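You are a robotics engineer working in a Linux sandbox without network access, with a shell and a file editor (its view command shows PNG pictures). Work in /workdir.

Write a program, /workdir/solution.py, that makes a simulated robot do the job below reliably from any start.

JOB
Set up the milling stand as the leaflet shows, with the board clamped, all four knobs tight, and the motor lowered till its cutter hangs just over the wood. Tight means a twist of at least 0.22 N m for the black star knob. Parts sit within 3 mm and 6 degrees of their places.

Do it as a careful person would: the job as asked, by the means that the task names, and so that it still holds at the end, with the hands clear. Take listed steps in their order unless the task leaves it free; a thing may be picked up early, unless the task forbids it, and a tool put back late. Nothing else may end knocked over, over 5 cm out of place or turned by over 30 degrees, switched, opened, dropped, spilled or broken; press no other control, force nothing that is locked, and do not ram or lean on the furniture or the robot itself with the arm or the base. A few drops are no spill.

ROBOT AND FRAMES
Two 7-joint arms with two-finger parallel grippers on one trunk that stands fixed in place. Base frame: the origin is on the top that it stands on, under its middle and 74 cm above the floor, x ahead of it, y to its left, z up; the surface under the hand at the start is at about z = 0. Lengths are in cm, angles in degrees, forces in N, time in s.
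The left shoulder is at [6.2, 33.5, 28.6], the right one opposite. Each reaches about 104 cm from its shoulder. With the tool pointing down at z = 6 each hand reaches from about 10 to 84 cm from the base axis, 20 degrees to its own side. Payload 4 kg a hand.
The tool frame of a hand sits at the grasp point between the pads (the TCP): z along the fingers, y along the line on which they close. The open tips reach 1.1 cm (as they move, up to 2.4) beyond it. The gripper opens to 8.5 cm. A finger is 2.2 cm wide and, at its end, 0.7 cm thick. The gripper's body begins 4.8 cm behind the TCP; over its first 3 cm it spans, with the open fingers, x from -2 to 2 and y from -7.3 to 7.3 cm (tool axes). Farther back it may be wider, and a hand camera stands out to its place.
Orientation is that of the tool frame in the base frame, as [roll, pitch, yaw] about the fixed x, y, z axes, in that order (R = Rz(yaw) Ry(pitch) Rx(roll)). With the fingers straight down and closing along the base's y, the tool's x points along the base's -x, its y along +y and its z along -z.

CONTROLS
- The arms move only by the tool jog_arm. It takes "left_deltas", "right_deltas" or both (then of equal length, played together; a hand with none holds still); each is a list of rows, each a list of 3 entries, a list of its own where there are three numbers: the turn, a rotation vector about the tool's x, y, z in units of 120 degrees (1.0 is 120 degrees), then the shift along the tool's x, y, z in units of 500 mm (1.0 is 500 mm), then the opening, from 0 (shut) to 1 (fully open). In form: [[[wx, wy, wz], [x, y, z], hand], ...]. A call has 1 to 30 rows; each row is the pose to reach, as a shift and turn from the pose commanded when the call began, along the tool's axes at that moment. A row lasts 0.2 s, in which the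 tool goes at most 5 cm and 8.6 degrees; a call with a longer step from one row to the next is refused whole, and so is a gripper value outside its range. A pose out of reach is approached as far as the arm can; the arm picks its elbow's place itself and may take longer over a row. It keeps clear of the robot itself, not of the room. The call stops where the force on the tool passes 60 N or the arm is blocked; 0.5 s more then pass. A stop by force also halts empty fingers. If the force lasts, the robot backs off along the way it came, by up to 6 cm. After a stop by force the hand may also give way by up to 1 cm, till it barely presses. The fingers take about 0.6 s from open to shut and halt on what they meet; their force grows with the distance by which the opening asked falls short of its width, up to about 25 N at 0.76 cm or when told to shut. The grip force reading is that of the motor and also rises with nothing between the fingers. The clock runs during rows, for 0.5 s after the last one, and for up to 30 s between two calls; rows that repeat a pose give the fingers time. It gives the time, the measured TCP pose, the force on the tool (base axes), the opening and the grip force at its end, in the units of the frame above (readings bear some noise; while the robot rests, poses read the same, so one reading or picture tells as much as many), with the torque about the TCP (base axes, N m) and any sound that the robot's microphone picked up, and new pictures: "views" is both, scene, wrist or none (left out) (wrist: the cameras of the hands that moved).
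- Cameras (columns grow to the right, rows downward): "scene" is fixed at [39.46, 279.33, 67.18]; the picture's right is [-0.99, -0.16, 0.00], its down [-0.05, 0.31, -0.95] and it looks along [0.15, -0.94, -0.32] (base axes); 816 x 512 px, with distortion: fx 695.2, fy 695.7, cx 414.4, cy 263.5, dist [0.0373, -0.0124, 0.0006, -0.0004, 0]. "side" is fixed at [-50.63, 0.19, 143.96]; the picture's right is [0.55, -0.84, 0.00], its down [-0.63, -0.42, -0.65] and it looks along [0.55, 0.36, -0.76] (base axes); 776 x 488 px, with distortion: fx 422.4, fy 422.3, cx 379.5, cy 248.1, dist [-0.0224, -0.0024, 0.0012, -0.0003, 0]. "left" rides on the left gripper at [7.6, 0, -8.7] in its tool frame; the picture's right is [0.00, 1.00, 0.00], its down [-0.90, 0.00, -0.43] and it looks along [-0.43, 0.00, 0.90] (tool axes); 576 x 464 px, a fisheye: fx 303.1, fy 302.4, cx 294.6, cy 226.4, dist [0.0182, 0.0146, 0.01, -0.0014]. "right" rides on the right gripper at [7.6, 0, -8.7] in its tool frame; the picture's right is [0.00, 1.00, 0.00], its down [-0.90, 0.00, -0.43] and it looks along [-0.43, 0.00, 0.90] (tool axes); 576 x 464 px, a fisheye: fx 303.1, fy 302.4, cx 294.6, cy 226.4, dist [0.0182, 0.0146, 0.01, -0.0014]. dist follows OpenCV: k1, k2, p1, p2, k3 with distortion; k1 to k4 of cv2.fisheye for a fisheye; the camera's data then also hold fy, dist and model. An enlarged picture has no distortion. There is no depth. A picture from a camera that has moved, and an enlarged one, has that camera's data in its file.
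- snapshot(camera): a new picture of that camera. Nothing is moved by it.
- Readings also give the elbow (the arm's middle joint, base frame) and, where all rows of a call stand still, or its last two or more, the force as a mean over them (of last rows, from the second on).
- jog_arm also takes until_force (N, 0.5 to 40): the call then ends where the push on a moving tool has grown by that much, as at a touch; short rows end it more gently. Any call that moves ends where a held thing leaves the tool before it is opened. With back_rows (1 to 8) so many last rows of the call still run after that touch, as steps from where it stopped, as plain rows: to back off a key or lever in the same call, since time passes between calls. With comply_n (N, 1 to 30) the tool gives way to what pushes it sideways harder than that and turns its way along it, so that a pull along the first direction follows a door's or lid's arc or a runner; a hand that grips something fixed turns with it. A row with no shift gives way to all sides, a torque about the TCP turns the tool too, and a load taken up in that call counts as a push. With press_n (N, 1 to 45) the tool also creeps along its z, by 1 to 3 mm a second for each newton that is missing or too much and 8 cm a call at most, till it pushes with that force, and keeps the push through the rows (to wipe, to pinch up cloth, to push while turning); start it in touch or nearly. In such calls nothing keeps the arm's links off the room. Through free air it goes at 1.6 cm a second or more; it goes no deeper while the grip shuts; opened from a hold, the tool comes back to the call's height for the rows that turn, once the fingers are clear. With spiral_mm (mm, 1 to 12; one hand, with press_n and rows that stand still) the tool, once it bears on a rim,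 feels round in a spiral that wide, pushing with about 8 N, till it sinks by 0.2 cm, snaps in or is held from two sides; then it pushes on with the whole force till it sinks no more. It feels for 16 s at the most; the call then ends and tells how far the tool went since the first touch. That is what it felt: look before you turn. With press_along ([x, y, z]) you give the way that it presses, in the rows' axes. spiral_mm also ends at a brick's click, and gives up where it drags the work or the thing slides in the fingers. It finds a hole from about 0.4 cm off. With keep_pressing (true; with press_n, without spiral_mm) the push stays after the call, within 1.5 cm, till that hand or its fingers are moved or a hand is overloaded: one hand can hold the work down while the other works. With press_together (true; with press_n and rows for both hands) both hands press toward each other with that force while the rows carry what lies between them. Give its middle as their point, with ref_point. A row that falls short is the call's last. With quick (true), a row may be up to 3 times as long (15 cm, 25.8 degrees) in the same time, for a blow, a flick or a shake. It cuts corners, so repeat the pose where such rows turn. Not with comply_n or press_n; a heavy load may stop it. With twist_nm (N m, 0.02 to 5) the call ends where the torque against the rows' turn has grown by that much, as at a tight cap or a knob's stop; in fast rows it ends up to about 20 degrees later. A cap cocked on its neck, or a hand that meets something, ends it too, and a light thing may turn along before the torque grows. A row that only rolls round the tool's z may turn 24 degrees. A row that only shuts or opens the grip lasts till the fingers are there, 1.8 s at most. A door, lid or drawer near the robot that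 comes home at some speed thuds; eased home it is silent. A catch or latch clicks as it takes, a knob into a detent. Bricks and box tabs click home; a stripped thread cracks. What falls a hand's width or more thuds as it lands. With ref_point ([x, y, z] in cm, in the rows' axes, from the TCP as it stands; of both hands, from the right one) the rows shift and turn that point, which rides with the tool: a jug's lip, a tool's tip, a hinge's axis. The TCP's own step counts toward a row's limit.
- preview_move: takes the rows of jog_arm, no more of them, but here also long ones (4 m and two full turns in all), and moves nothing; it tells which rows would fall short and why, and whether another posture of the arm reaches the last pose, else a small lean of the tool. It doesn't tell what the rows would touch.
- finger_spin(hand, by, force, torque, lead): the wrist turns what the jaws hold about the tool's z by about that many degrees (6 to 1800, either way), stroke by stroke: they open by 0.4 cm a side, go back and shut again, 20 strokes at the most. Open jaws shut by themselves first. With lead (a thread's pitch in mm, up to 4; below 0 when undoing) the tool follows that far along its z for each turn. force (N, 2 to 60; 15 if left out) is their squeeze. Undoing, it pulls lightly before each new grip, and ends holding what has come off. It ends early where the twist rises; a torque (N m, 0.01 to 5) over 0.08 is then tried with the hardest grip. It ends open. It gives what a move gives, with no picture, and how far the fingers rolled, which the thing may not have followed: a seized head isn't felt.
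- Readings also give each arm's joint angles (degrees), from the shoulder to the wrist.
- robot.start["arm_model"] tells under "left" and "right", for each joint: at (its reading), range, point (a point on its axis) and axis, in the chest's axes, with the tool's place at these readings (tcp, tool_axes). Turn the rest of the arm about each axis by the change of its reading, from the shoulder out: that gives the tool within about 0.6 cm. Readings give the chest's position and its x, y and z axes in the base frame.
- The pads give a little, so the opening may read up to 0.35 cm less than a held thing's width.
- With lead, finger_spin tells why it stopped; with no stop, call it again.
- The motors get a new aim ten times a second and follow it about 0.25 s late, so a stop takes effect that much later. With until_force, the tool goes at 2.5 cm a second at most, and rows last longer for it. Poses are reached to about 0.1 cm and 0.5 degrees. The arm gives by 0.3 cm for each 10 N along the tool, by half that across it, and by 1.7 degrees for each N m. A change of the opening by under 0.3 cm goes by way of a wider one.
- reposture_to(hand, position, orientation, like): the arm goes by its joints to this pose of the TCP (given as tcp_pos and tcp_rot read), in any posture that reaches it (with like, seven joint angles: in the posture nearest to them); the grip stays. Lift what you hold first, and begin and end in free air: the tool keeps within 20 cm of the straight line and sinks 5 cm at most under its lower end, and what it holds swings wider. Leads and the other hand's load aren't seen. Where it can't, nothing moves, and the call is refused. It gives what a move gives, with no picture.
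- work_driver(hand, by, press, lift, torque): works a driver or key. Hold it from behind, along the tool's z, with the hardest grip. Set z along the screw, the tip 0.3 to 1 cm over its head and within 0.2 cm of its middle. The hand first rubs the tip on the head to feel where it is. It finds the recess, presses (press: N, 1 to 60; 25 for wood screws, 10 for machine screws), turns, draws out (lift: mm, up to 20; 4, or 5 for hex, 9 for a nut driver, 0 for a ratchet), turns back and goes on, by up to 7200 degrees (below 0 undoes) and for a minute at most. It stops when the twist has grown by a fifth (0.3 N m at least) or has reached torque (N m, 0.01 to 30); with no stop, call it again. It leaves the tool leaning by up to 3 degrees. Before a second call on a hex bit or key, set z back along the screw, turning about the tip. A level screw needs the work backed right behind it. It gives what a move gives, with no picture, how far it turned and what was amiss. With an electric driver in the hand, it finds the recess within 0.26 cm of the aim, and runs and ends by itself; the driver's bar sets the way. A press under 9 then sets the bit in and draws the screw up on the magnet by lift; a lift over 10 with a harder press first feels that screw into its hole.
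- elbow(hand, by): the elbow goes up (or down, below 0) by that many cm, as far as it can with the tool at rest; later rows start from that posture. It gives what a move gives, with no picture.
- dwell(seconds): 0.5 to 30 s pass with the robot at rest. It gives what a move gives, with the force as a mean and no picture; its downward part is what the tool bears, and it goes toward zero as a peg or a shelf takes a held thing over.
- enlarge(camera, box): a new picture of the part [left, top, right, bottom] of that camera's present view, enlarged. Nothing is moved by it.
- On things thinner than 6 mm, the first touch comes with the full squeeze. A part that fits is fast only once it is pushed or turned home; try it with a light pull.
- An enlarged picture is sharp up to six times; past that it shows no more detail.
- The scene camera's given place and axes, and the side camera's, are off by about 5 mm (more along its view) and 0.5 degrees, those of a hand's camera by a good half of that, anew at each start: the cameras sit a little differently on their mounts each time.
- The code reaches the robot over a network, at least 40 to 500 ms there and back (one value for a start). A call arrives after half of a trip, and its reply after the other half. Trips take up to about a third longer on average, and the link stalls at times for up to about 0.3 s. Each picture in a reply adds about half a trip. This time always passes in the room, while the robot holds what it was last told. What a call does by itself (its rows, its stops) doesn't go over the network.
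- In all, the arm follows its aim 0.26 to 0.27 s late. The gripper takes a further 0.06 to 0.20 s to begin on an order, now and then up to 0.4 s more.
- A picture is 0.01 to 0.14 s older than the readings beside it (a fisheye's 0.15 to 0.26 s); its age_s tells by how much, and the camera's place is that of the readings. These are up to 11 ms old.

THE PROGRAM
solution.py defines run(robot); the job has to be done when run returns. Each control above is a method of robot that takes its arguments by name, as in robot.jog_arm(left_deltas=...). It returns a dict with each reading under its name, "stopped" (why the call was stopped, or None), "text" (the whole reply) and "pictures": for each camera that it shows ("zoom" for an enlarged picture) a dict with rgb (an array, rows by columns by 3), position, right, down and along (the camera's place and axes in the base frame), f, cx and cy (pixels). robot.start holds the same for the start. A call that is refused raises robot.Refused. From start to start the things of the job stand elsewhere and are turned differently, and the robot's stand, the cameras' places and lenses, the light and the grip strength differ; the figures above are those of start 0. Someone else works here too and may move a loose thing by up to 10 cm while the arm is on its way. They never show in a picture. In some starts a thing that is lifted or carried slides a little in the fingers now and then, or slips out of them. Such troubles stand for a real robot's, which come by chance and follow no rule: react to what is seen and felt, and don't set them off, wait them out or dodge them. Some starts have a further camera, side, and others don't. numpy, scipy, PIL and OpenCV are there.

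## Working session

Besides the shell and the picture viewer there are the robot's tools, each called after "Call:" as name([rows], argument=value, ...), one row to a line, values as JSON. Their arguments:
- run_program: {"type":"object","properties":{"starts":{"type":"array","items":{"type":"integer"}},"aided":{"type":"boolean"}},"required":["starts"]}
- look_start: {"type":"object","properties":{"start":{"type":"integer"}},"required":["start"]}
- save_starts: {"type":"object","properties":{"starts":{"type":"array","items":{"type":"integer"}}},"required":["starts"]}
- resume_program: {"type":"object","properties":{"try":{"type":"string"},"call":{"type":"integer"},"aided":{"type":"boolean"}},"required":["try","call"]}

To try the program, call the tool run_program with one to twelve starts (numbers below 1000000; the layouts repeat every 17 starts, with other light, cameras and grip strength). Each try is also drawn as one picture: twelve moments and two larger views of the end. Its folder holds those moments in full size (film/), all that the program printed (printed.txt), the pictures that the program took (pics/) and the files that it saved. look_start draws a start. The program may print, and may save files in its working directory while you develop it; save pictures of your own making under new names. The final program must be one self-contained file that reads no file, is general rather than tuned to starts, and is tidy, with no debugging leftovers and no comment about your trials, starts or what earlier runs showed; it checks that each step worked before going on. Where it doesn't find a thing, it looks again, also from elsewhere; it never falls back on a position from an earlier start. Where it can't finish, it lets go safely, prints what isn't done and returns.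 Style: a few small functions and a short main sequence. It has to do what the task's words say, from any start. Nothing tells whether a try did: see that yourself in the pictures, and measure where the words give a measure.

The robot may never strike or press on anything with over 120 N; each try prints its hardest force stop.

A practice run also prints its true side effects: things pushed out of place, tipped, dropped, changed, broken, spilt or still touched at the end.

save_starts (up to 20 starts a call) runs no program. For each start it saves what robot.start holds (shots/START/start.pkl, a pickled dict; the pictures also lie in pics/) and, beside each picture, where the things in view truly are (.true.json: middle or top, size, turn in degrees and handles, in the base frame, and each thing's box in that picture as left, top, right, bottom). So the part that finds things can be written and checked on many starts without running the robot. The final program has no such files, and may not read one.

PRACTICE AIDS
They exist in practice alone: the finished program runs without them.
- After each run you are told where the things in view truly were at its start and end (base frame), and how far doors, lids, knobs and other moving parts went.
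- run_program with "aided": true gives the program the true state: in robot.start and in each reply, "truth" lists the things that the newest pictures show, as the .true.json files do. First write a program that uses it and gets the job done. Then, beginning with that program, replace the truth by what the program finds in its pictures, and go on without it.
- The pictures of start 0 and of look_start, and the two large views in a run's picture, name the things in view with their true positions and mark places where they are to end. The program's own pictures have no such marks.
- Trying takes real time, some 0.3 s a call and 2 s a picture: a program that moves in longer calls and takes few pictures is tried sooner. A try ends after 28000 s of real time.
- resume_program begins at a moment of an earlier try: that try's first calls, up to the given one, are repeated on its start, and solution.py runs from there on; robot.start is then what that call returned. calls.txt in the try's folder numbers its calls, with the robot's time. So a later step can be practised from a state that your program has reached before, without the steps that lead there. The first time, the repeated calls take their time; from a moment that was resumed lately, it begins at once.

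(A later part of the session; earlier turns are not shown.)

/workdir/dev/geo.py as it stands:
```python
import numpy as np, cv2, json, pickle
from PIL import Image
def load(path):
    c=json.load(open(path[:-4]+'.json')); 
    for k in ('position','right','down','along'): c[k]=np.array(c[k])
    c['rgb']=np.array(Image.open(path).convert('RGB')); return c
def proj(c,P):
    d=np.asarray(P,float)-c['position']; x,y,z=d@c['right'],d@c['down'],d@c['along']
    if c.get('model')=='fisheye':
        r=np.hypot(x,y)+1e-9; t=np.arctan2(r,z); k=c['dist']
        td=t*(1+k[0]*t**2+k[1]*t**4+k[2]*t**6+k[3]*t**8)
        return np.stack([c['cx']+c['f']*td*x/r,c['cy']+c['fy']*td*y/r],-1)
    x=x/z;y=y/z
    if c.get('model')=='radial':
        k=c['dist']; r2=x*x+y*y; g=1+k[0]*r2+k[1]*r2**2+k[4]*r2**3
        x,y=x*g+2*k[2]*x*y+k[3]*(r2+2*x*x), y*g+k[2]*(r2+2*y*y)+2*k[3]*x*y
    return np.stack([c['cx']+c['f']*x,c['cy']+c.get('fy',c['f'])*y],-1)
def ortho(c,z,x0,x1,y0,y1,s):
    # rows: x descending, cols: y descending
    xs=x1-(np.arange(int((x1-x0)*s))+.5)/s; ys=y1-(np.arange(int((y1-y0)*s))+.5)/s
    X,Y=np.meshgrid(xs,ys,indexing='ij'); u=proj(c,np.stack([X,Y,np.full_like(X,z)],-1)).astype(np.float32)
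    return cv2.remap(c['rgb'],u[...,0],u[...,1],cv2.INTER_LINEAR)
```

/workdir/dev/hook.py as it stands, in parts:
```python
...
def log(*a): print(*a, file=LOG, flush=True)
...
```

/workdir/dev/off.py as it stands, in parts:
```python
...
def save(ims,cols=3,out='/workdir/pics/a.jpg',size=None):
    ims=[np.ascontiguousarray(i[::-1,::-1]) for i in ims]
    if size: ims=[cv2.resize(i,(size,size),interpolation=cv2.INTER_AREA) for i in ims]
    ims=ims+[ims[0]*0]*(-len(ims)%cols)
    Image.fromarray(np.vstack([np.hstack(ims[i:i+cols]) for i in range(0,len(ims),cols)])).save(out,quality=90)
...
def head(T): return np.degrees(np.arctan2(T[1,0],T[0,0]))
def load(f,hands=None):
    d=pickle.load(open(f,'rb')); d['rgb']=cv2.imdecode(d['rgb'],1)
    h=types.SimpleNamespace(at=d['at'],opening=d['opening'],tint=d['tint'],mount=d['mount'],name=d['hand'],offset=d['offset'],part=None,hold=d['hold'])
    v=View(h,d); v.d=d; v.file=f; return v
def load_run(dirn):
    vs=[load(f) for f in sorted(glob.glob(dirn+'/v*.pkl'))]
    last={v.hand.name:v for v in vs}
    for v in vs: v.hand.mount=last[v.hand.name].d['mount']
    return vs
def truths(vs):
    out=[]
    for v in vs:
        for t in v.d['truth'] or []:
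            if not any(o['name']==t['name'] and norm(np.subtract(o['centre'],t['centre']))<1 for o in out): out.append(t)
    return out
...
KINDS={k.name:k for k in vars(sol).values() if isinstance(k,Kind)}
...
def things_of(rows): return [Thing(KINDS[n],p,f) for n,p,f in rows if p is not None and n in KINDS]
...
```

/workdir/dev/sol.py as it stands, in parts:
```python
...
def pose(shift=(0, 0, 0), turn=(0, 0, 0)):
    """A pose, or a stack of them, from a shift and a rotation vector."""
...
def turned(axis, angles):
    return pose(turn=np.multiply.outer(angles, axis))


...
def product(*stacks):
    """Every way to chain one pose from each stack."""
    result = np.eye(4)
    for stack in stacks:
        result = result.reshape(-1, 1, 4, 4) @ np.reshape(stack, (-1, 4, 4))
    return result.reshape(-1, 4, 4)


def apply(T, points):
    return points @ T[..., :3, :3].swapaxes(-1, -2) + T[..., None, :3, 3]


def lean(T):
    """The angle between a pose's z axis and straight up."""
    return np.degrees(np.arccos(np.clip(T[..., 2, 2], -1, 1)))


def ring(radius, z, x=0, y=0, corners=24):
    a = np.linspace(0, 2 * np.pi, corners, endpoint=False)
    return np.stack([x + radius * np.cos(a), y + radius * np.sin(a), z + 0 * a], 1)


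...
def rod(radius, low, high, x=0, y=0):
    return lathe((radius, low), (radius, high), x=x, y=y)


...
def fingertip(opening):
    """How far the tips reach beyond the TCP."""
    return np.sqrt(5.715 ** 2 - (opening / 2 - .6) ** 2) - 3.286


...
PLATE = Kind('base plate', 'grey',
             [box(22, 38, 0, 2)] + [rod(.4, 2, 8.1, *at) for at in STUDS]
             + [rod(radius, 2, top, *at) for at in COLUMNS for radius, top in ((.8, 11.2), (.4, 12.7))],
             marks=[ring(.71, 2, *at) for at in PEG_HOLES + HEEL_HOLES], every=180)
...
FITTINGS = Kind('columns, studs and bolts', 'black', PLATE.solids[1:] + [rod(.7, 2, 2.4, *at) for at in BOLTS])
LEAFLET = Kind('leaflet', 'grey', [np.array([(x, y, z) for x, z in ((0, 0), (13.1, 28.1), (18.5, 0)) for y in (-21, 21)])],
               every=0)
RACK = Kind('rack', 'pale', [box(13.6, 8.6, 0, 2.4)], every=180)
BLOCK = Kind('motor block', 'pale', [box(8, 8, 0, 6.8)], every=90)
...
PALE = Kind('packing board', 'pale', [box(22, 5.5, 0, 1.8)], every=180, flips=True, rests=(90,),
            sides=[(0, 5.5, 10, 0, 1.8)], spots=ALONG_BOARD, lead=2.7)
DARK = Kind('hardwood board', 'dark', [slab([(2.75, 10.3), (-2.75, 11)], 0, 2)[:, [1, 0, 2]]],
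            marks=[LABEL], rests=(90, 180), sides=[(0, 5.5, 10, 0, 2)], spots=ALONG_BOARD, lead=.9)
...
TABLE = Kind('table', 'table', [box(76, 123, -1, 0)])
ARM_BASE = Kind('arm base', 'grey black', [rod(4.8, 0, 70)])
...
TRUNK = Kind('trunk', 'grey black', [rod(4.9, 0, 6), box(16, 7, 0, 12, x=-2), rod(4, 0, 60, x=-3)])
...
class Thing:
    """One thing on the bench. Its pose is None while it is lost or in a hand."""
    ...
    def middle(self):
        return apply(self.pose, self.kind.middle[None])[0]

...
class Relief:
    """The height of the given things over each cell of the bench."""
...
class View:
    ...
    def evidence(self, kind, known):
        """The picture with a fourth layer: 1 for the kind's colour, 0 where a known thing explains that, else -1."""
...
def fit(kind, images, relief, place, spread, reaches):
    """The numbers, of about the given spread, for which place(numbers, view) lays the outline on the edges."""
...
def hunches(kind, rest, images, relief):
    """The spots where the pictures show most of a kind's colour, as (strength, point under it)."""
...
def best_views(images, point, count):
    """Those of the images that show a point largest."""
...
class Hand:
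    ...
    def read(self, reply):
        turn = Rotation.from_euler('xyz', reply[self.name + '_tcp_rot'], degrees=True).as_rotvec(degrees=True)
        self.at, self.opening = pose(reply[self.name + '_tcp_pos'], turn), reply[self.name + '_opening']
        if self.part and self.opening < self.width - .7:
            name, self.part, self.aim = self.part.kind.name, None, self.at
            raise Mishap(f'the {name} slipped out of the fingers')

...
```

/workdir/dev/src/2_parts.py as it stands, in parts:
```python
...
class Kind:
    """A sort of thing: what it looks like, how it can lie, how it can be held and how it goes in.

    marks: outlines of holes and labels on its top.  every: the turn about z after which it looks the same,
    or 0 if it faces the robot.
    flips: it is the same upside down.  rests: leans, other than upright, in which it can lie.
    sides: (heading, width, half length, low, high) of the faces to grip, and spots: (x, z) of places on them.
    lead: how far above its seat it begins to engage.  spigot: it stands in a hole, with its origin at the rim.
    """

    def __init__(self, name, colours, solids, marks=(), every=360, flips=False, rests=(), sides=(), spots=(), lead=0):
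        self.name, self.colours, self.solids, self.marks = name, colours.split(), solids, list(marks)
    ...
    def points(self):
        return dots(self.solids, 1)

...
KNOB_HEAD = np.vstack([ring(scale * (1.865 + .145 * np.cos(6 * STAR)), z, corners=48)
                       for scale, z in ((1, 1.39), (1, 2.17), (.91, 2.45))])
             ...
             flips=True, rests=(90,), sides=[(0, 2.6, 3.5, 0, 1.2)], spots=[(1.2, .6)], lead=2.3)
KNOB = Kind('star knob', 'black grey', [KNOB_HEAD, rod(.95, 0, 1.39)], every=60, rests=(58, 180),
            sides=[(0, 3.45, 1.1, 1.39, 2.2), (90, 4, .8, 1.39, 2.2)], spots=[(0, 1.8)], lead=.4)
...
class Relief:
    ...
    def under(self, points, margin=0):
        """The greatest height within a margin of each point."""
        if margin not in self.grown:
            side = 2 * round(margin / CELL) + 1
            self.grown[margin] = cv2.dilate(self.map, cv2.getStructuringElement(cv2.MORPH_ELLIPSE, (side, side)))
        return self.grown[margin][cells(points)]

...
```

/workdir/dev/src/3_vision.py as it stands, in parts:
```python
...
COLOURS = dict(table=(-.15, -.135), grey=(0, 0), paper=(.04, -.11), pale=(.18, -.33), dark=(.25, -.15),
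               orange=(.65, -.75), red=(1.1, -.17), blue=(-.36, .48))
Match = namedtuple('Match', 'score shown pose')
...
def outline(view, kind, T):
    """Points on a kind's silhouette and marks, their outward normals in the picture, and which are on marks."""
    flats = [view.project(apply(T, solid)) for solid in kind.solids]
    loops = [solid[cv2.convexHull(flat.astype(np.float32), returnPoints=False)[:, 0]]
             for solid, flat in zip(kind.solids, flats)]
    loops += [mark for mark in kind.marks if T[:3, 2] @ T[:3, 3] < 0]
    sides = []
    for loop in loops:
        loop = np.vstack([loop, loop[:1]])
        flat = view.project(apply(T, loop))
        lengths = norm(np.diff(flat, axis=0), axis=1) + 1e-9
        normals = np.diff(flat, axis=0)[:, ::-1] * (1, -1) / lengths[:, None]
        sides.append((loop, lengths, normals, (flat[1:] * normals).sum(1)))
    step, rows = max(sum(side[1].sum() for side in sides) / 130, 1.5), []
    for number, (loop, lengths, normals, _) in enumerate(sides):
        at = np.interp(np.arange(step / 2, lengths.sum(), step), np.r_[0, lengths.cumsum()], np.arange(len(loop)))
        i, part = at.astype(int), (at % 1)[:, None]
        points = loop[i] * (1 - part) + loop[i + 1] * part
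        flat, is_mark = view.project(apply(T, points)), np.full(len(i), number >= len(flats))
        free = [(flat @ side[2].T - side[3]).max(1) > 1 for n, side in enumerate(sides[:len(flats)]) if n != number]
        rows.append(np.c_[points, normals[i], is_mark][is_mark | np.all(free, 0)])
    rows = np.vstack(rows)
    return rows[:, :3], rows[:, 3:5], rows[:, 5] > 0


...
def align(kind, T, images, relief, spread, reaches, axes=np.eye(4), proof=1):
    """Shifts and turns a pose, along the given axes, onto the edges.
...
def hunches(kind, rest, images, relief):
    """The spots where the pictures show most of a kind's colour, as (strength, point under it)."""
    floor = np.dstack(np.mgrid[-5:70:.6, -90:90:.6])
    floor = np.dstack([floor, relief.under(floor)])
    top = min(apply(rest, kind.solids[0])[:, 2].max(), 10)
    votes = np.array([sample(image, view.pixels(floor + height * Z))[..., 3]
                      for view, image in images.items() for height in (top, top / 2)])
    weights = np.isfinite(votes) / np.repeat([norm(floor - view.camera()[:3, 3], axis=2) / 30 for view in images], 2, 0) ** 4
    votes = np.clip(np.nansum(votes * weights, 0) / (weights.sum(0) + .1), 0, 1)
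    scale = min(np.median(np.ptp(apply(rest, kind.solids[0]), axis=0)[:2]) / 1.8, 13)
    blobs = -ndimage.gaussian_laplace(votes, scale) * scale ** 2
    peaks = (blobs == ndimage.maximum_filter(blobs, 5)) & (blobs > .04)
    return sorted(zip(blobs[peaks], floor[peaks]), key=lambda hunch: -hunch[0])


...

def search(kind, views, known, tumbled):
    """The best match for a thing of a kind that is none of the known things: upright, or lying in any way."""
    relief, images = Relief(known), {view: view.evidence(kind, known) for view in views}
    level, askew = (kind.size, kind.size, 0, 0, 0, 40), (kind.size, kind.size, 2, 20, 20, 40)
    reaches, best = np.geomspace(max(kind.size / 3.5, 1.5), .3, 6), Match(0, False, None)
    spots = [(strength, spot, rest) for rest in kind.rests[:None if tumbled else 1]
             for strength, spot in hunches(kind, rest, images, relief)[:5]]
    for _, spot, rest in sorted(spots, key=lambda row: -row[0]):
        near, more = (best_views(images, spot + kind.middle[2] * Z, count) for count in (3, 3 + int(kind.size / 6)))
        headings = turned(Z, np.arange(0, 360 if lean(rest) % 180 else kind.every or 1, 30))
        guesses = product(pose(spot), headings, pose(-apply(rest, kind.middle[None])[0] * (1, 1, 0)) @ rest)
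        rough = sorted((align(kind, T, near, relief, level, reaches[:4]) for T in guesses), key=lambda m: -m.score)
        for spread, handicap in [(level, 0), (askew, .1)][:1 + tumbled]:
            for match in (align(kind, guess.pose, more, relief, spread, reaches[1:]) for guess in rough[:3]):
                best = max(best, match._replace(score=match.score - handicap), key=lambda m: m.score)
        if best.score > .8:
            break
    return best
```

View /workdir/pics/a.jpg

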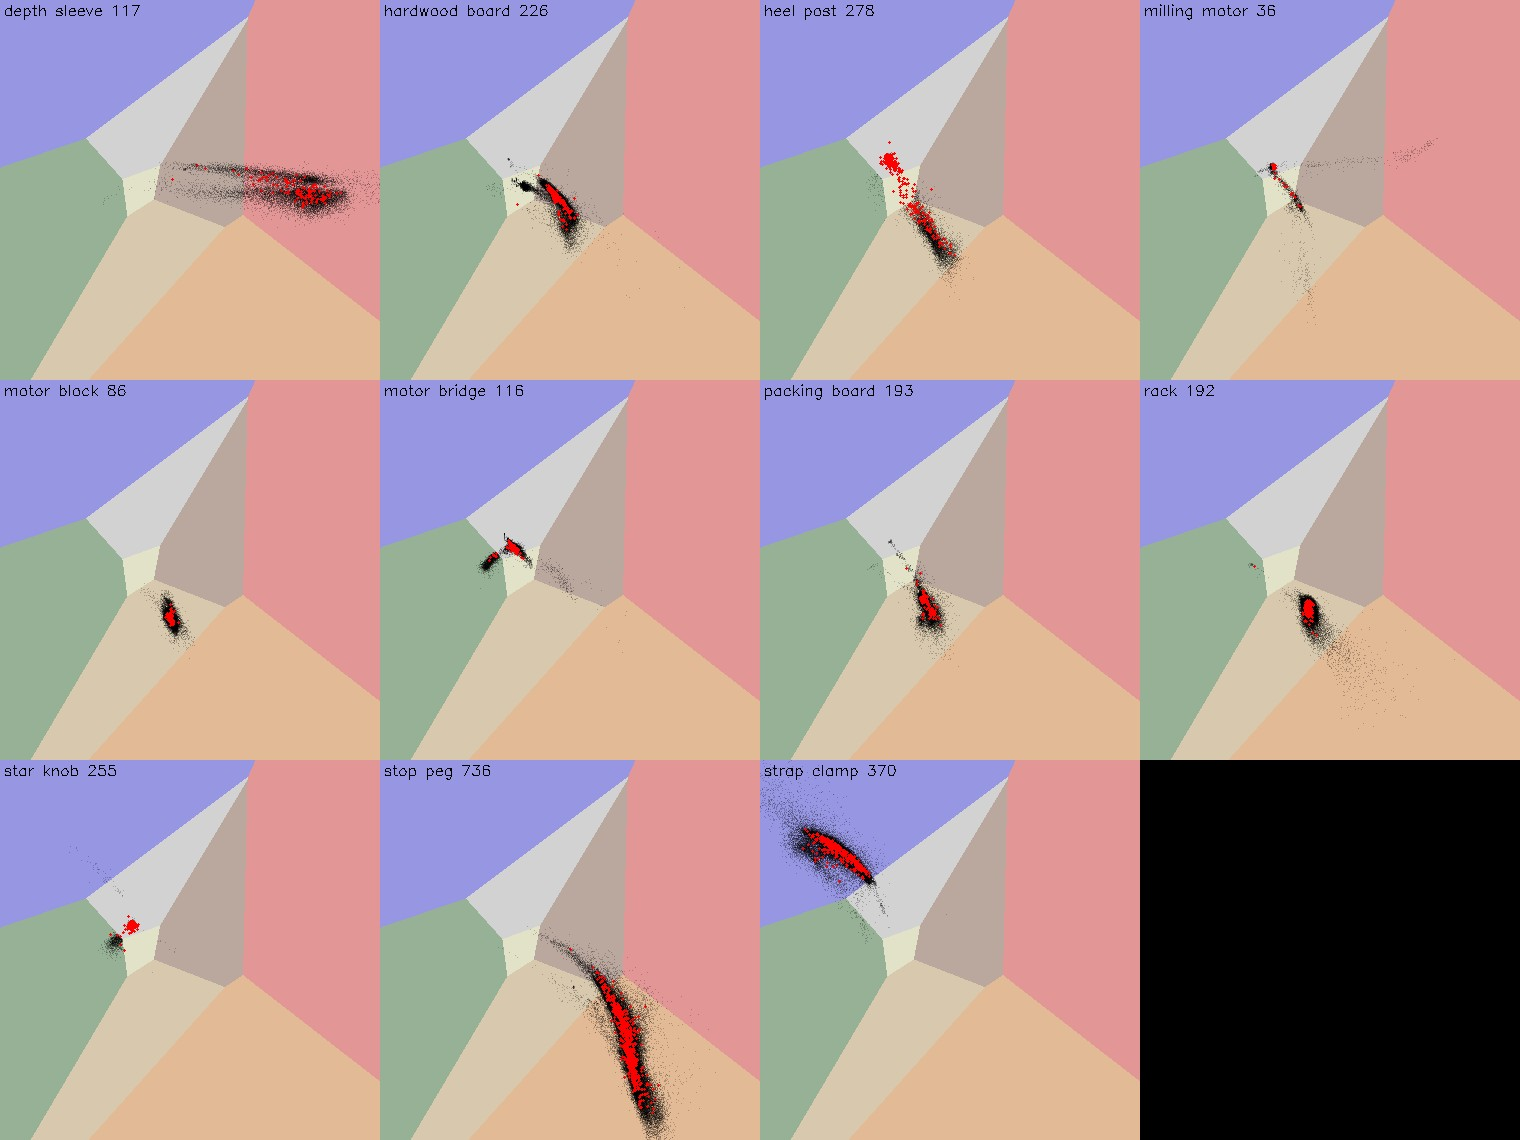

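```bash
cd /workdir/dev; cp -r src src_v14; sed -i 's/blue=(-.36, .48)/blue=(-.22, .3)/' src/3_vision.py
cat > cases.py <<'E'
from off import *
import re
def cases(run,first_only=True):
    """(kind, view files, logged result) for each search after the survey"""
    out=[]; views=[]; on=False; seen=set()
    for l in open(run+'/log.txt'):
        if l.startswith('===='): on=True
        if 'MISHAP' in l or l.startswith('# find_again'): views=[]; seen=set()
        m=re.match(r'(\d+) view',l)
        if m: views.append(f'{run}/v{int(m[1]):03d}.pkl')
        if on and l.startswith('# search'):
            kind=[k for n,k in KINDS.items() if l[9:].startswith(n+' ')][0]
            if not(first_only and kind in seen): out.append((kind,list(views),l.strip()))
            seen.add(kind)
    return out
def setup(files):
    vs=[load(f) for f in files]; th=things_of(vs[-1].d['things']); return vs,[t for t in th if t.kind.colours]
def true_of(kind,vs,known):
    c=[t for v in vs for t in v.d['truth'] or [] if t['name'].endswith(kind.name)]
    c=[t for t in c if all(norm(k.middle()-t['centre'])>.8 for k in known if k.kind is kind)]
    return c[-1] if c else None
def one(c):
    name,files,l=c; kind=KINDS[name]
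    vs,known=setup(files); t0=time.process_time(); m=search(kind,vs,known,bool(kind.sides)); t=true_of(kind,vs,known)
    s=f"{files[0].split('runs/')[1][:-4]}+{len(files)} {kind.name[-10:]} {m.score:.2f}"
    if m.pose is not None:
        mid=Thing(kind,m.pose).middle(); s+=f" {mid.round(1)} hd{head(m.pose):.0f} ln{lean(m.pose):.0f}"
        if t: s+=f" | err {norm(mid-t['centre']):.1f} yaw{t['yaw']:.0f} tilt{t['tilt']}"+(f" {np.round(t['centre'],1)}" if norm(mid-t['centre'])>1 else '')
    return s+f" {time.process_time()-t0:.0f}s"
if __name__=='__main__':
    from multiprocessing import Pool
    cs=[(k.name,f,l) for r in sys.argv[1:] for k,f,l in cases(r)]
    for r in Pool(2).imap(one,cs): print(r,flush=True)
E
export OMP_NUM_THREADS=1 OPENBLAS_NUM_THREADS=1; python3 cases.py ../runs/013_* ../runs/014_*; python3 - <<'E'
import pickle
d=pickle.load(open('/workdir/runs/014_start28/v206.pkl','rb')) if 0 else None
import glob
f=sorted(glob.glob('/workdir/runs/014_start28/v*.pkl'))[-1]; d=pickle.load(open(f,'rb'))
for t in d['truth'][:3]: print(t)
E
```

```text
013_start17/v050+2 stop peg 0.98 [34.3 15.1  4. ] hd27 ln180 | err 1.4 yaw-167 tilt0 [34.2 15.   2.7] 1s
013_start17/v092+2 stop peg 0.99 [26.9 15.1  4. ] hd24 ln180 | err 1.4 yaw-163 tilt0 [26.8 15.   2.7] 1s
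013_start17/v134+2 stop peg 0.92 [34.4 25.1  4. ] hd-82 ln0 | err 1.4 yaw-153 tilt0 [34.2 25.   2.7] 1s
013_start17/v176+2 stop peg 0.99 [26.9 25.1  4. ] hd12 ln180 | err 1.4 yaw-127 tilt0 [26.8 25.   2.7] 1s
013_start7/v312+2 pth sleeve 0.96 [ 23.7 -53.9   1.4] hd129 ln90 | err 0.1 yaw-51 tilt90 1s
014_start13/v200+2 trap clamp 0.82 [53.  60.8  0.5] hd-30 ln46 | err 0.1 yaw-31 tilt0 1s
014_start14/v139+2 wood board 1.12 [10.3 -3.   1. ] hd-91 ln0 | err 0.1 yaw-91 tilt0 1s
014_start15/v250+2 star knob 0.81 [ 23.2 -26.1   0.5] hd21 ln21 1s
014_start15/v272+2 star knob 0.83 [55.9 42.4  0.3] hd-3 ln5 0s
014_start15/v298+2 star knob 0.76 [ 9.3 25.8  1.2] hd56 ln180 7s
014_start16/v230+2 star knob 0.87 [ 31.8 -11.9   1.2] hd4 ln180 1s
014_start18/v137+2 wood board 1.24 [10.3 50.3  1. ] hd-109 ln0 | err 0.1 yaw-108 tilt0 1s
014_start18/v218+2 trap clamp 0.80 [52.1 61.7  1.1] hd-12 ln48 | err 0.5 yaw-12 tilt0 1s
014_start21/v070+2 stop peg 0.93 [ 30.  -13.3   2.9] hd139 ln90 | err 0.1 yaw137 tilt90 1s
014_start28/v208+2 trap clamp 0.81 [33.6 51.7  1.1] hd31 ln132 | err 0.5 yaw32 tilt0 1s
{'name': 'orange stop peg', 'centre': [34.2, 5.0, 2.7], 'size': [1.8, 1.8, 4.1], 'yaw': -91.0, 'tilt': 0, 'foot_top_z': [0.6, 4.7]}
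{'name': 'orange stop peg', 'centre': [26.7, -5.0, 2.7], 'size': [1.8, 1.8, 4.1], 'yaw': -146.0, 'tilt': 2, 'foot_top_z': [0.6, 4.8]}
{'name': 'orange stop peg', 'centre': [26.7, 5.0, 2.7], 'size': [1.8, 1.8, 4.1], 'yaw': 172.0, 'tilt': 3, 'foot_top_z': [0.6, 4.8]}
```

```bash
cd /workdir/dev; export OMP_NUM_THREADS=1 OPENBLAS_NUM_THREADS=1; grep "^# search" ../runs/014_start23/log.txt | grep -E "block|motor" | cut -c1-150 | head -12; cat > t20.py <<'E'
from off import *
fs=sorted(glob.glob('../runs/014_start23/v*.pkl')); vs=load_run('../runs/014_start23')[:15]; th=things_of(vs[-1].d['things']); print(len(fs),[t.kind.name for t in th])
known=[t for t in th if t.kind.colours and t.kind in (TABLE,PLATE,FITTINGS,TRUNK,ARM_BASE,LEAFLET,PALE,DARK,RACK)]
tr=[t for t in truths(vs) if 'block' in t['name'] or 'milling' in t['name']]; print(tr)
images={v:v.evidence(BLOCK,known) for v in vs}; print([(round(a,2),b.round(1)) for a,b in hunches(BLOCK,np.eye(4),images,Relief(known))[:6]])
c=[t for t in tr if 'milling' in t['name']][0]['centre']; P=np.array([c[0],c[1],6.8])
bv=best_views(images,P,4); ims=[]
for v,im in bv.items():
    e=np.array([(0,0,90),(0,0,0),(110,110,110),(255,255,255)],np.uint8)[(np.nan_to_num(im[...,3],nan=-2)+2).astype(int)]
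    ims+=[v.rgb.astype(np.uint8),e]
save(ims,4,size=380)
E
python3 t20.py
```

```text
# search motor block 0.25 [45.52, -51.1, 0.0] hd 8.4 lean 0.0  (2.6s)
# search motor bridge 0.86 [39.09, -57.71, -0.0] hd 89.9 lean 0.0 err [0.09, -0.01, -0.0] true yaw -90.0 tilt 0 (3.7s)
# search milling motor 0.22 [49.31, -50.45, 0.0] hd 23.0 lean 0.0  (5.5s)
# search motor block 0.26 [45.37, -51.09, 0.0] hd 7.5 lean 0.0  (1.4s)
# search milling motor 0.43 [50.08, -37.3, 1.25] hd -5.6 lean 0.0  (1.7s)
# search motor block 0.26 [45.37, -51.09, 0.0] hd 7.5 lean 0.0  (0.8s)
# search milling motor 0.41 [50.06, -37.17, 1.26] hd 16.9 lean 0.0  (1.8s)
# search motor block 0.26 [45.37, -51.09, 0.0] hd 7.5 lean 0.0  (1.1s)
# search milling motor 0.38 [50.08, -37.24, 1.26] hd 19.5 lean 0.0  (1.6s)
# search motor block 0.26 [45.37, -51.09, 0.0] hd 7.5 lean 0.0  (0.9s)
# search milling motor 0.42 [50.05, -37.32, 1.38] hd 29.8 lean 0.0  (2.8s)
# search motor block 0.26 [45.37, -51.09, 0.0] hd 7.5 lean 0.0  (0.9s)
24 ['table', 'base plate', 'what is not yet seen', 'trunk', 'shelf', 'arm base', 'arm base', 'leaflet', 'packing board', 'hardwood board', 'rack', 'motor bridge', 'strap clamp', 'depth sleeve', 'strap clamp', 'depth sleeve', 'stop peg', 'star knob', 'stop peg', 'star knob', 'stop peg', 'star knob', 'stop peg', 'star knob', 'heel post', 'heel post', 'columns, studs and bolts']
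[{'name': 'milling motor', 'centre': [49.1, -50.6, 9.4], 'size': [5.2, 5.2, 15.5], 'yaw': -81.0, 'tilt': 0, 'foot_top_z': [1.6, 17.1]}]
[(np.float64(0.37), array([ 46.6, -52.8,  -0. ]))]
```

View /workdir/pics/a.jpg

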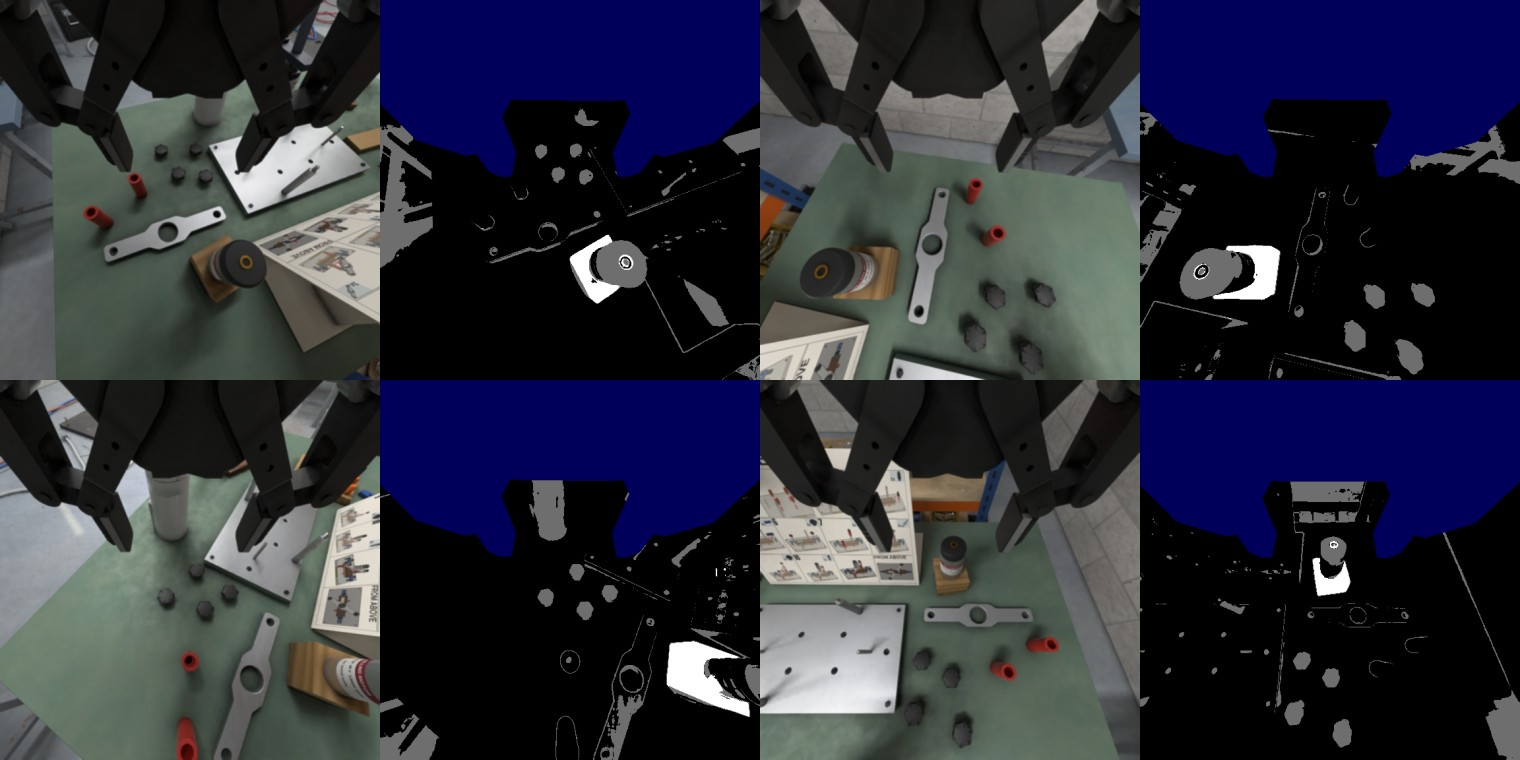

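```bash
cd /workdir/dev; python3 - <<'E'
import re
p='src/3_vision.py'; s=open(p).read()
i=s.index('def search(')
s=s[:i]+'''def matches(kind, spot, rest, images, relief, tumbled):
    """Fits of a thing that rests in one way near a spot. On uneven ground one that has tumbled may lean from that."""
    spot, reaches = np.r_[spot, relief.under(spot)], np.geomspace(max(kind.size / 3.5, 1.5), .3, 6)
    near, more = (best_views(images, spot + kind.middle[2] * Z, count) for count in (3, 3 + int(kind.size / 6)))
    level, askew = (kind.size, kind.size, 0, 0, 0, 40), (kind.size, kind.size, 2, 20, 20, 40)
    headings = turned(Z, np.arange(0, 360 if lean(rest) % 180 else kind.every or 1, 30))
    guesses = product(pose(spot), headings, pose(-apply(rest, kind.middle[None])[0] * (1, 1, 0)) @ rest)
    for guess in sorted((align(kind, T, near, relief, level, reaches[:4]) for T in guesses), key=lambda m: -m.score)[:3]:
        yield align(kind, guess.pose, more, relief, level, reaches[1:])
        if tumbled:
            match = align(kind, guess.pose, more, relief, askew, reaches[1:])
            if np.ptp(relief.under(apply(match.pose, kind.points()), .4)) > .3:
                yield match._replace(score=match.score - .1)


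def search(kind, views, known, tumbled):
    """The best match for a thing of a kind that is none of the known things: upright, or lying in any way."""
    relief, images = Relief(known), {view: view.evidence(kind, known) for view in views}
    rests, best = kind.rests[:None if tumbled else 1], Match(0, False, None)
    rows = sorted((row for rest in rests for row in hunches(kind, rest, images, relief)), key=lambda row: -row[0])
    spots = [spot for i, (_, spot) in enumerate(rows) if all(norm(spot - other) > 1 for _, other in rows[:i])][:5]
    for spot in spots + [spot + aside for spot in spots[:1] for aside in ring(kind.size / 3, 0, corners=5)[:, :2]]:
        for rest in rests:
            best = max(best, *matches(kind, spot, rest, images, relief, tumbled), key=lambda match: match.score)
        if best.score > .8:
            break
    return best


'''
s=s.replace("return sorted(zip(blobs[peaks], floor[peaks]), key=lambda hunch: -hunch[0])","return list(zip(blobs[peaks], floor[peaks, :2]))")
s=s.replace("as (strength, point under it)","as (strength, x and y)")
s=s.replace("for mark in kind.marks if T[:3, 2] @ T[:3, 3] < 0]","for mark in kind.marks if (T[:3, 2] @ T[:3, 3] < 0) == (mark[0, 2] > 0)]")
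s=s.replace("normals = np.diff(flat, axis=0)[:, ::-1] * (1, -1) / lengths[:, None]","normals = np.diff(flat, axis=0)[:, ::-1] * (1, -1) / lengths[:, None]")
open(p,'w').write(s)
p='src/2_parts.py'; s=open(p).read()
s=s.replace("[KNOB_HEAD, rod(.95, 0, 1.39)], every=60,","[KNOB_HEAD, rod(.95, 0, 1.39)], marks=[ring(.72, 0)[::-1]], every=60,")
s=s.replace("outlines of holes and labels on its top.","outlines of holes and labels.")
open(p,'w').write(s)
E
export OMP_NUM_THREADS=1 OPENBLAS_NUM_THREADS=1; python3 cases.py ../runs/013_* ../runs/014_*; cat t15.py
```

```text
013_start17/v050+2 stop peg 0.98 [34.3 15.1  4. ] hd27 ln180 | err 1.4 yaw-167 tilt0 [34.2 15.   2.7] 2s
013_start17/v092+2 stop peg 0.99 [26.9 15.1  2.6] hd22 ln0 | err 0.1 yaw-163 tilt0 2s
013_start17/v134+2 stop peg 0.99 [34.3 25.1  2.6] hd19 ln0 | err 0.1 yaw-153 tilt0 1s
013_start17/v176+2 stop peg 0.99 [26.9 25.1  4. ] hd12 ln180 | err 1.4 yaw-127 tilt0 [26.8 25.   2.7] 1s
013_start7/v312+2 pth sleeve 0.96 [ 23.7 -53.9   1.4] hd129 ln90 | err 0.1 yaw-51 tilt90 1s
014_start13/v200+2 trap clamp 0.96 [53.  60.8  0.6] hd-30 ln0 | err 0.1 yaw-31 tilt0 2s
014_start14/v139+2 wood board 1.12 [10.3 -3.   1. ] hd-91 ln0 | err 0.1 yaw-91 tilt0 3s
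014_start15/v250+2 star knob 1.24 [ 23.  -26.3   1.2] hd26 ln180 2s
014_start15/v272+2 star knob 1.24 [56.  42.4  1.2] hd58 ln180 2s
014_start15/v298+2 star knob 0.82 [ 9.3 25.8  1.2] hd-4 ln180 2s
014_start16/v230+2 star knob 0.96 [ 31.8 -12.2   1.2] hd6 ln0 2s
014_start18/v137+2 wood board 1.24 [10.3 50.3  1. ] hd-109 ln0 | err 0.1 yaw-108 tilt0 3s
014_start18/v218+2 trap clamp 0.99 [52.1 61.7  0.6] hd-13 ln0 | err 0.1 yaw-12 tilt0 2s
014_start21/v070+2 stop peg 0.93 [ 30.  -13.3   2.9] hd139 ln90 | err 0.1 yaw137 tilt90 2s
014_start28/v208+2 trap clamp 0.97 [33.6 51.7  0.6] hd32 ln0 | err 0.1 yaw32 tilt0 2s
from off import *
import collections
res=collections.defaultdict(list)
for d in sys.argv[1:]:
  prev=None
  for f in sorted(glob.glob(d+'/v*.pkl')):
    dd=pickle.load(open(f,'rb'))
    if not dd['held']: prev=None; continue
    v=load(f); kind=KINDS[v.d['held']]; known=[t for t in things_of(v.d['things']) if t.kind.colours]; at,hold=v.hand.at,v.d['hold']
    images={v:v.evidence(kind,known)}
    m=align(kind,at@hold,images,Relief(known),(.1,.1,1,3,3,5),(1,.7,.5,.3,.2),at)
    seen=inv(at)@m.pose; mid=apply(hold,kind.middle[None])
    c=[t for t in v.d['truth'] or [] if t['name'].endswith(kind.name)]; tr=None
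    if c:
        t=min(c,key=lambda t:norm(t['centre']-apply(at,mid)[0])); tr=apply(inv(at),np.array([t['centre']]))[0]-mid[0]
        if norm(tr)>3: tr=None
    if prev is None: prev=(seen,tr,m.score); continue
    s=seen@inv(prev[0]); I=lambda a,k:' '.join(str(round(x*k)) for x in a)
    res[kind.name].append(f"<{I((apply(s,mid)-mid)[0],10)}/{I(Rotation.from_matrix(s[:3,:3]).as_rotvec(degrees=True),1)} s{prev[2]:.1f},{m.score:.1f}"+(f" T {I(tr-prev[1],10)}>" if tr is not None and prev[1] is not None else '>')); prev=None
for k in sorted(res): print(k,*res[k])
```

```bash
cd /workdir/dev; cat > t15.py <<'E'
from off import *
import collections
from multiprocessing import Pool
def one(d):
  out=[]; prev=None
  for f in sorted(glob.glob(d+'/v*.pkl')):
    dd=pickle.load(open(f,'rb'))
    if not dd['held']: prev=None; continue
    v=load(f); kind=KINDS[v.d['held']]; known=[t for t in things_of(v.d['things']) if t.kind.colours]; at,hold=v.hand.at,v.d['hold']
    images={v:v.evidence(kind,known)}; rel=Relief(known); R=(1,.7,.5,.3,.2)
    pads, down = pose((fingertip(v.d['opening']) - 1) * Z), -at[2, :3] * (1, 0, 1)
    def slide(x): return pads @ pose(x[0] * down, x[1] * Y) @ inv(pads)
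    def two(h): return slide(fit(kind,images,rel,lambda x,view:at@slide(x)@h,(1,4),R))@h
    A=inv(at)@align(kind,at@hold,images,rel,(.1,.1,1,3,3,5),R,at).pose; B=two(hold)
    mid=apply(hold,kind.middle[None])
    c=[t for t in v.d['truth'] or [] if t['name'].endswith(kind.name)]; tr=None
    if c:
        t=min(c,key=lambda t:norm(t['centre']-apply(at,mid)[0])); tr=apply(inv(at),np.array([t['centre']]))[0]-mid[0]
        if norm(tr)>3: tr=None
    if prev is None: prev=(A,B,tr,t['tilt'] if c else 0); continue
    C=two(prev[0]); cor=apply(hold,np.vstack(kind.solids)); row=[]
    for s in (A@inv(prev[0]),B@inv(prev[1]),C@inv(prev[0])):
        row.append((norm(apply(s,cor)-cor,axis=1).max(),(apply(s,mid)-mid)[0],Rotation.from_matrix(s[:3,:3]).as_rotvec(degrees=True)[1]))
    out.append((kind.name,f[8:-4],row,None if tr is None or prev[2] is None else tr-prev[2],(prev[3],t['tilt']) if c else None)); prev=None
  return out
if __name__=='__main__':
    rows=sum(Pool(2).map(one,sys.argv[1:]),[]); I=lambda a:' '.join(str(round(x*10)) for a_ in [a] for x in a_)
    for k in sorted({r[0] for r in rows}):
        rs=[r for r in rows if r[0]==k]; print(k,len(rs),'median',np.median([[x[0] for x in r[2]] for r in rs],0).round(2),'p80',np.percentile([[x[0] for x in r[2]] for r in rs],80,0).round(2))
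        for r in rs:
            if k!='star knob' and (max(x[0] for x in r[2])>.3 or r[3] is not None and norm(r[3])>.3): print('   ',r[1],*[f"| {x[0]:.2f} [{I(x[1])}] {x[2]:.0f}d" for x in r[2]],'T',None if r[3] is None else I(r[3]),r[4])
E
export OMP_NUM_THREADS=1 OPENBLAS_NUM_THREADS=1; python3 t15.py ../runs/013_* ../runs/014_*
```

```text
depth sleeve 18 median [0.12 0.07 0.06] p80 [0.16 0.15 0.14]
    013_start7/v290 | 0.45 [0 0 4] -0d | 0.45 [0 0 4] -0d | 0.45 [0 0 4] -0d T 0 -1 4 (0, 0)
    013_start7/v341 | 0.27 [0 -1 0] -3d | 1.02 [6 0 -7] 3d | 0.62 [4 0 -4] 2d T 0 0 1 (90, 180)
    014_start27/v309 | 0.36 [1 0 3] 2d | 0.27 [1 0 2] 0d | 0.26 [1 0 2] 0d T 2 -1 2 (0, 1)
hardwood board 15 median [0.12 0.07 0.08] p80 [0.15 0.16 0.09]
    014_start14/v155 | 0.63 [4 0 -3] 1d | 0.04 [0 0 0] 0d | 0.08 [0 0 0] 0d T -1 0 0 (0, 0)
    014_start16/v140 | 0.12 [0 0 0] 0d | 0.40 [0 0 1] 1d | 0.19 [0 0 1] 1d T 0 0 0 (0, 0)
heel post 27 median [0.13 0.08 0.08] p80 [0.23 0.24 0.19]
    013_start7/v173 | 1.45 [1 0 13] 5d | 1.66 [0 0 15] 7d | 1.62 [0 0 15] 6d T -2 0 15 (0, 0)
    013_start7/v195 | 0.40 [-1 0 -2] -4d | 0.48 [0 0 -3] -5d | 0.45 [0 0 -3] -5d T -1 0 -1 (1, 0)
    014_start16/v157 | 0.40 [0 0 -3] 1d | 0.32 [0 0 -3] 1d | 0.34 [0 0 -3] 1d T 0 0 -1 (0, 0)
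    014_start28/v149 | 1.53 [0 0 15] 2d | 1.64 [0 0 16] 4d | 1.64 [0 0 16] 3d T -1 0 14 (0, 0)
    014_start28/v169 | 0.36 [0 0 3] 1d | 0.38 [0 0 4] 1d | 0.38 [0 0 4] 1d T 0 0 2 (0, 0)
milling motor 8 median [0.14 0.11 0.08] p80 [0.21 0.28 0.21]
    013_start7/v448 | 0.53 [0 0 5] 1d | 0.43 [0 0 4] 0d | 0.42 [0 0 4] 0d T 0 0 5 (0, 0)
    014_start20/v369 | 0.26 [1 0 1] 1d | 0.38 [2 0 0] 2d | 0.25 [1 0 0] 1d T 0 0 0 (0, 0)
motor bridge 9 median [0.1  0.2  0.22] p80 [0.2  0.72 0.45]
    013_start12/v301 | 0.27 [0 -1 0] -1d | 0.23 [0 0 0] -1d | 0.57 [0 0 -4] 1d T 1 0 0 (0, 0)
    013_start17/v411 | 0.15 [0 0 1] 0d | 0.90 [0 0 -1] 3d | 0.12 [0 0 1] -0d T 0 0 0 (0, 0)
    014_start25/v320 | 0.10 [0 1 0] -0d | 0.20 [0 0 0] -1d | 0.37 [0 0 1] -1d T 0 -1 -1 (0, 0)
    014_start26/v303 | 0.09 [0 1 0] -0d | 0.72 [0 0 1] -2d | 0.29 [0 0 0] -1d T -1 0 0 (0, 0)
    014_start27/v329 | 0.71 [0 0 7] -0d | 0.72 [0 0 7] -0d | 0.97 [0 0 7] -1d T 0 0 7 (0, 0)
packing board 14 median [0.16 0.15 0.15] p80 [0.17 0.31 0.27]
    013_start12/v114 | 0.64 [0 -1 5] -0d | 0.44 [0 0 4] 0d | 0.59 [0 0 5] 0d T 0 1 5 (0, 0)
    013_start17/v209 | 0.17 [-1 -1 0] -0d | 0.49 [0 0 -1] -2d | 0.37 [0 0 1] -1d T 0 0 0 (0, 0)
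    014_start18/v120 | 0.17 [1 -1 0] -0d | 0.32 [0 0 0] 1d | 0.29 [0 0 -1] 1d T 0 -1 0 (0, 0)
    014_start28/v112 | 0.21 [1 0 -1] -0d | 0.31 [0 0 -1] 1d | 0.24 [0 0 -1] 1d T -1 0 0 (0, 0)
star knob 45 median [0.25 0.24 0.22] p80 [0.47 0.44 0.37]
stop peg 57 median [0.08 0.06 0.05] p80 [0.12 0.11 0.11]
strap clamp 23 median [0.1  0.2  0.19] p80 [0.18 0.32 0.34]
    013_start17/v298 | 0.21 [-2 0 1] -1d | 0.62 [0 0 -4] 3d | 0.46 [0 0 -3] 2d T -1 1 0 (0, 0)
    013_start17/v315 | 0.24 [0 1 2] -1d | 0.10 [0 0 1] -0d | 0.34 [0 0 2] -2d T 0 -1 0 (0, 0)
    013_start7/v233 | 0.37 [0 1 3] -1d | 0.28 [0 0 2] 1d | 0.78 [0 0 5] -4d T 0 0 2 (0, 1)
    014_start15/v192 | 0.14 [-1 -1 0] -1d | 0.25 [0 0 -2] 1d | 0.33 [0 0 -2] 1d T 0 0 0 (0, 0)
    014_start15/v210 | 0.13 [-1 1 0] -0d | 0.35 [0 0 -2] 2d | 0.36 [0 0 -2] 2d T 0 0 0 (0, 0)
    014_start25/v230 | 0.10 [-1 0 0] 0d | 0.53 [0 0 -3] 3d | 0.31 [0 0 -2] 2d T 0 1 0 (0, 1)
    014_start26/v200 | 0.49 [3 -1 1] -4d | 0.77 [-1 0 4] -5d | 0.76 [-1 0 4] -5d T 1 0 0 (0, 0)
    014_start28/v187 | 0.07 [0 0 0] -0d | 0.36 [0 0 2] -2d | 0.02 [0 0 0] -0d T 0 0 0 (0, 0)
```

```bash
cd /workdir/dev; cat > t15.py <<'E'
from off import *
from multiprocessing import Pool
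def one(d):
  out=[]; first=True
  for f in sorted(glob.glob(d+'/v*.pkl')):
    dd=pickle.load(open(f,'rb'))
    if not dd['held']: first=True; continue
    if first and TWO: first=False; continue
    v=load(f); kind=KINDS[v.d['held']]; known=[t for t in things_of(v.d['things']) if t.kind.colours]; at,hold=v.hand.at,v.d['hold']
    images={v:v.evidence(kind,known)}; rel=Relief(known); R=(1,.7,.5,.3,.2)
    pads, down = pose((fingertip(v.d['opening']) - 1) * Z), -at[2, :3] * (1, 0, 1)
    def slide(x): return pads @ pose(x[0] * down + x[2]*Y, x[1] * Y+x[3]*Z+x[4]*X) @ inv(pads)
    xs=[fit(kind,images,rel,lambda x,view:at@slide(x)@hold,s,R)[:2] for s in ((1,4,0,0,0),(1,3,.1,3,2))]
    mid=apply(hold,kind.middle[None])
    c=[t for t in v.d['truth'] or [] if t['name'].endswith(kind.name)]; tr=None
    if c:
        t=min(c,key=lambda t:norm(t['centre']-apply(at,mid)[0])); tr=apply(inv(at),np.array([t['centre']]))[0]-mid[0]
        if norm(tr)>3: tr=None
    out.append((kind.name,f[8:-4],xs,tr,t['tilt'] if c else None,180-lean(at)))
  return out
TWO=True
if __name__=='__main__':
    rows=sum(Pool(2).map(one,sys.argv[1:]),[]); I=lambda a:' '.join(str(round(x*10)) for a_ in [a] for x in a_)
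    for k in sorted({r[0] for r in rows}):
        rs=[r for r in rows if r[0]==k]; X_=np.array([r[2] for r in rs]); print(k,len(rs),'median',np.median(X_,0).round(2).tolist(),'mad',(1.5*np.median(abs(X_-np.median(X_,0)),0)).round(2).tolist())
        for r in rs:
            if any(x[0]>.3 or abs(x[1])>4 for x in r[2]) or r[3] is not None and norm(r[3])>.35: print('   ',r[1],*[f"| {x[0]:.2f} {x[1]:.0f}d" for x in r[2]],'T',None if r[3] is None else I(r[3]),r[4],round(r[5]))
E
export OMP_NUM_THREADS=1 OPENBLAS_NUM_THREADS=1; python3 t15.py ../runs/013_* ../runs/014_*
```

```text
depth sleeve 18 median [[0.03, -0.72], [0.03, -0.73]] mad [[0.08, 0.57], [0.09, 0.41]]
    013_start7/v290 | 0.40 -1d | 0.40 -1d T -1 0 4 0 0
hardwood board 15 median [[0.06, -0.19], [0.08, -0.25]] mad [[0.06, 0.59], [0.06, 0.28]]
heel post 27 median [[0.01, 0.82], [-0.02, 0.36]] mad [[0.09, 1.13], [0.11, 0.76]]
    013_start7/v173 | 1.25 7d | 1.15 4d T -4 0 16 0 0
    013_start7/v195 | -0.63 -4d | -0.63 -4d T -5 0 0 0 0
    014_start28/v149 | 1.43 4d | 1.41 3d T -1 0 14 0 0
    014_start28/v169 | 0.38 2d | 0.38 2d T 2 0 2 0 0
milling motor 8 median [[0.02, -0.17], [0.03, -0.09]] mad [[0.09, 0.55], [0.09, 0.29]]
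    013_start7/v448 | 0.44 -0d | 0.44 -0d T 0 -1 5 0 0
motor bridge 9 median [[0.09, -0.36], [0.07, 0.03]] mad [[0.06, 0.52], [0.08, 0.3]]
    014_start27/v329 | 0.73 -0d | 0.72 0d T 1 0 7 0 0
packing board 14 median [[0.1, 0.36], [0.1, 0.34]] mad [[0.1, 0.89], [0.11, 0.78]]
    013_start12/v114 | 0.56 1d | 0.60 1d T 0 0 5 0 0
star knob 45 median [[0.0, 3.63], [0.02, 3.12]] mad [[0.14, 1.5], [0.14, 1.38]]
    013_start12/v244 | 0.00 4d | 0.03 3d T 0 0 0 1 0
    013_start17/v353 | 0.18 4d | 0.20 4d T None 0 0
    013_start17/v428 | 0.02 5d | 0.02 4d T 0 0 0 1 0
    013_start17/v463 | -0.01 5d | -0.01 4d T 0 0 0 2 0
    013_start7/v251 | -0.06 4d | -0.05 4d T 0 0 0 0 0
    014_start14/v265 | -0.11 5d | -0.10 4d T None 0 0
    014_start14/v285 | -0.20 4d | -0.20 4d T None 0 15
    014_start14/v302 | -0.05 4d | -0.03 3d T None 0 0
    014_start14/v373 | -0.20 5d | -0.20 4d T -1 0 0 1 15
    014_start14/v390 | -0.25 6d | -0.22 5d T -2 0 0 1 0
    014_start14/v425 | 0.08 4d | 0.09 4d T 1 0 0 2 0
    014_start16/v367 | -0.15 8d | -0.14 6d T -1 0 0 0 0
    014_start20/v227 | -0.22 7d | -0.21 6d T None 0 0
    014_start20/v350 | -0.07 5d | -0.06 4d T 0 0 0 0 0
    014_start25/v265 | -0.17 6d | -0.15 5d T None 0 0
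    014_start26/v236 | -0.09 5d | -0.08 4d T -1 0 -1 0 0
    014_start26/v320 | 0.02 4d | 0.02 4d T None 0 0
    014_start26/v338 | -0.07 5d | -0.06 4d T 0 0 -1 1 0
    014_start27/v228 | -0.12 6d | -0.10 4d T None 0 0
    014_start27/v346 | -0.09 5d | -0.04 3d T None 0 0
    014_start27/v365 | -0.18 5d | -0.17 4d T -1 0 0 0 15
stop peg 57 median [[-0.01, -0.16], [-0.01, -0.33]] mad [[0.06, 0.62], [0.07, 0.72]]
strap clamp 23 median [[0.28, -1.36], [0.23, -0.64]] mad [[0.26, 1.35], [0.13, 0.54]]
    013_start12/v189 | 0.37 -2d | 0.25 -1d T 1 0 0 0 0
    013_start17/v315 | 0.45 -3d | 0.36 -1d T 1 0 0 0 0
    013_start7/v233 | 0.61 -3d | 0.47 -1d T 2 0 2 1 0
    014_start13/v181 | 0.39 -2d | 0.30 -1d T 3 0 0 0 0
    014_start14/v230 | 0.48 -2d | 0.39 -1d T 3 0 1 0 0
    014_start16/v211 | 0.40 -2d | 0.28 -1d T 2 0 0 0 0
    014_start20/v210 | 0.46 -2d | 0.37 -1d T 2 0 1 0 0
    014_start25/v211 | 0.47 -3d | 0.40 -2d T 3 -1 0 0 0
    014_start26/v200 | 0.33 -1d | 0.26 -0d T 3 0 0 0 0
    014_start27/v210 | 0.49 -3d | 0.20 0d T 3 0 0 0 0
    014_start28/v187 | 0.53 -5d | 0.23 -0d T 2 -1 0 0 0
```

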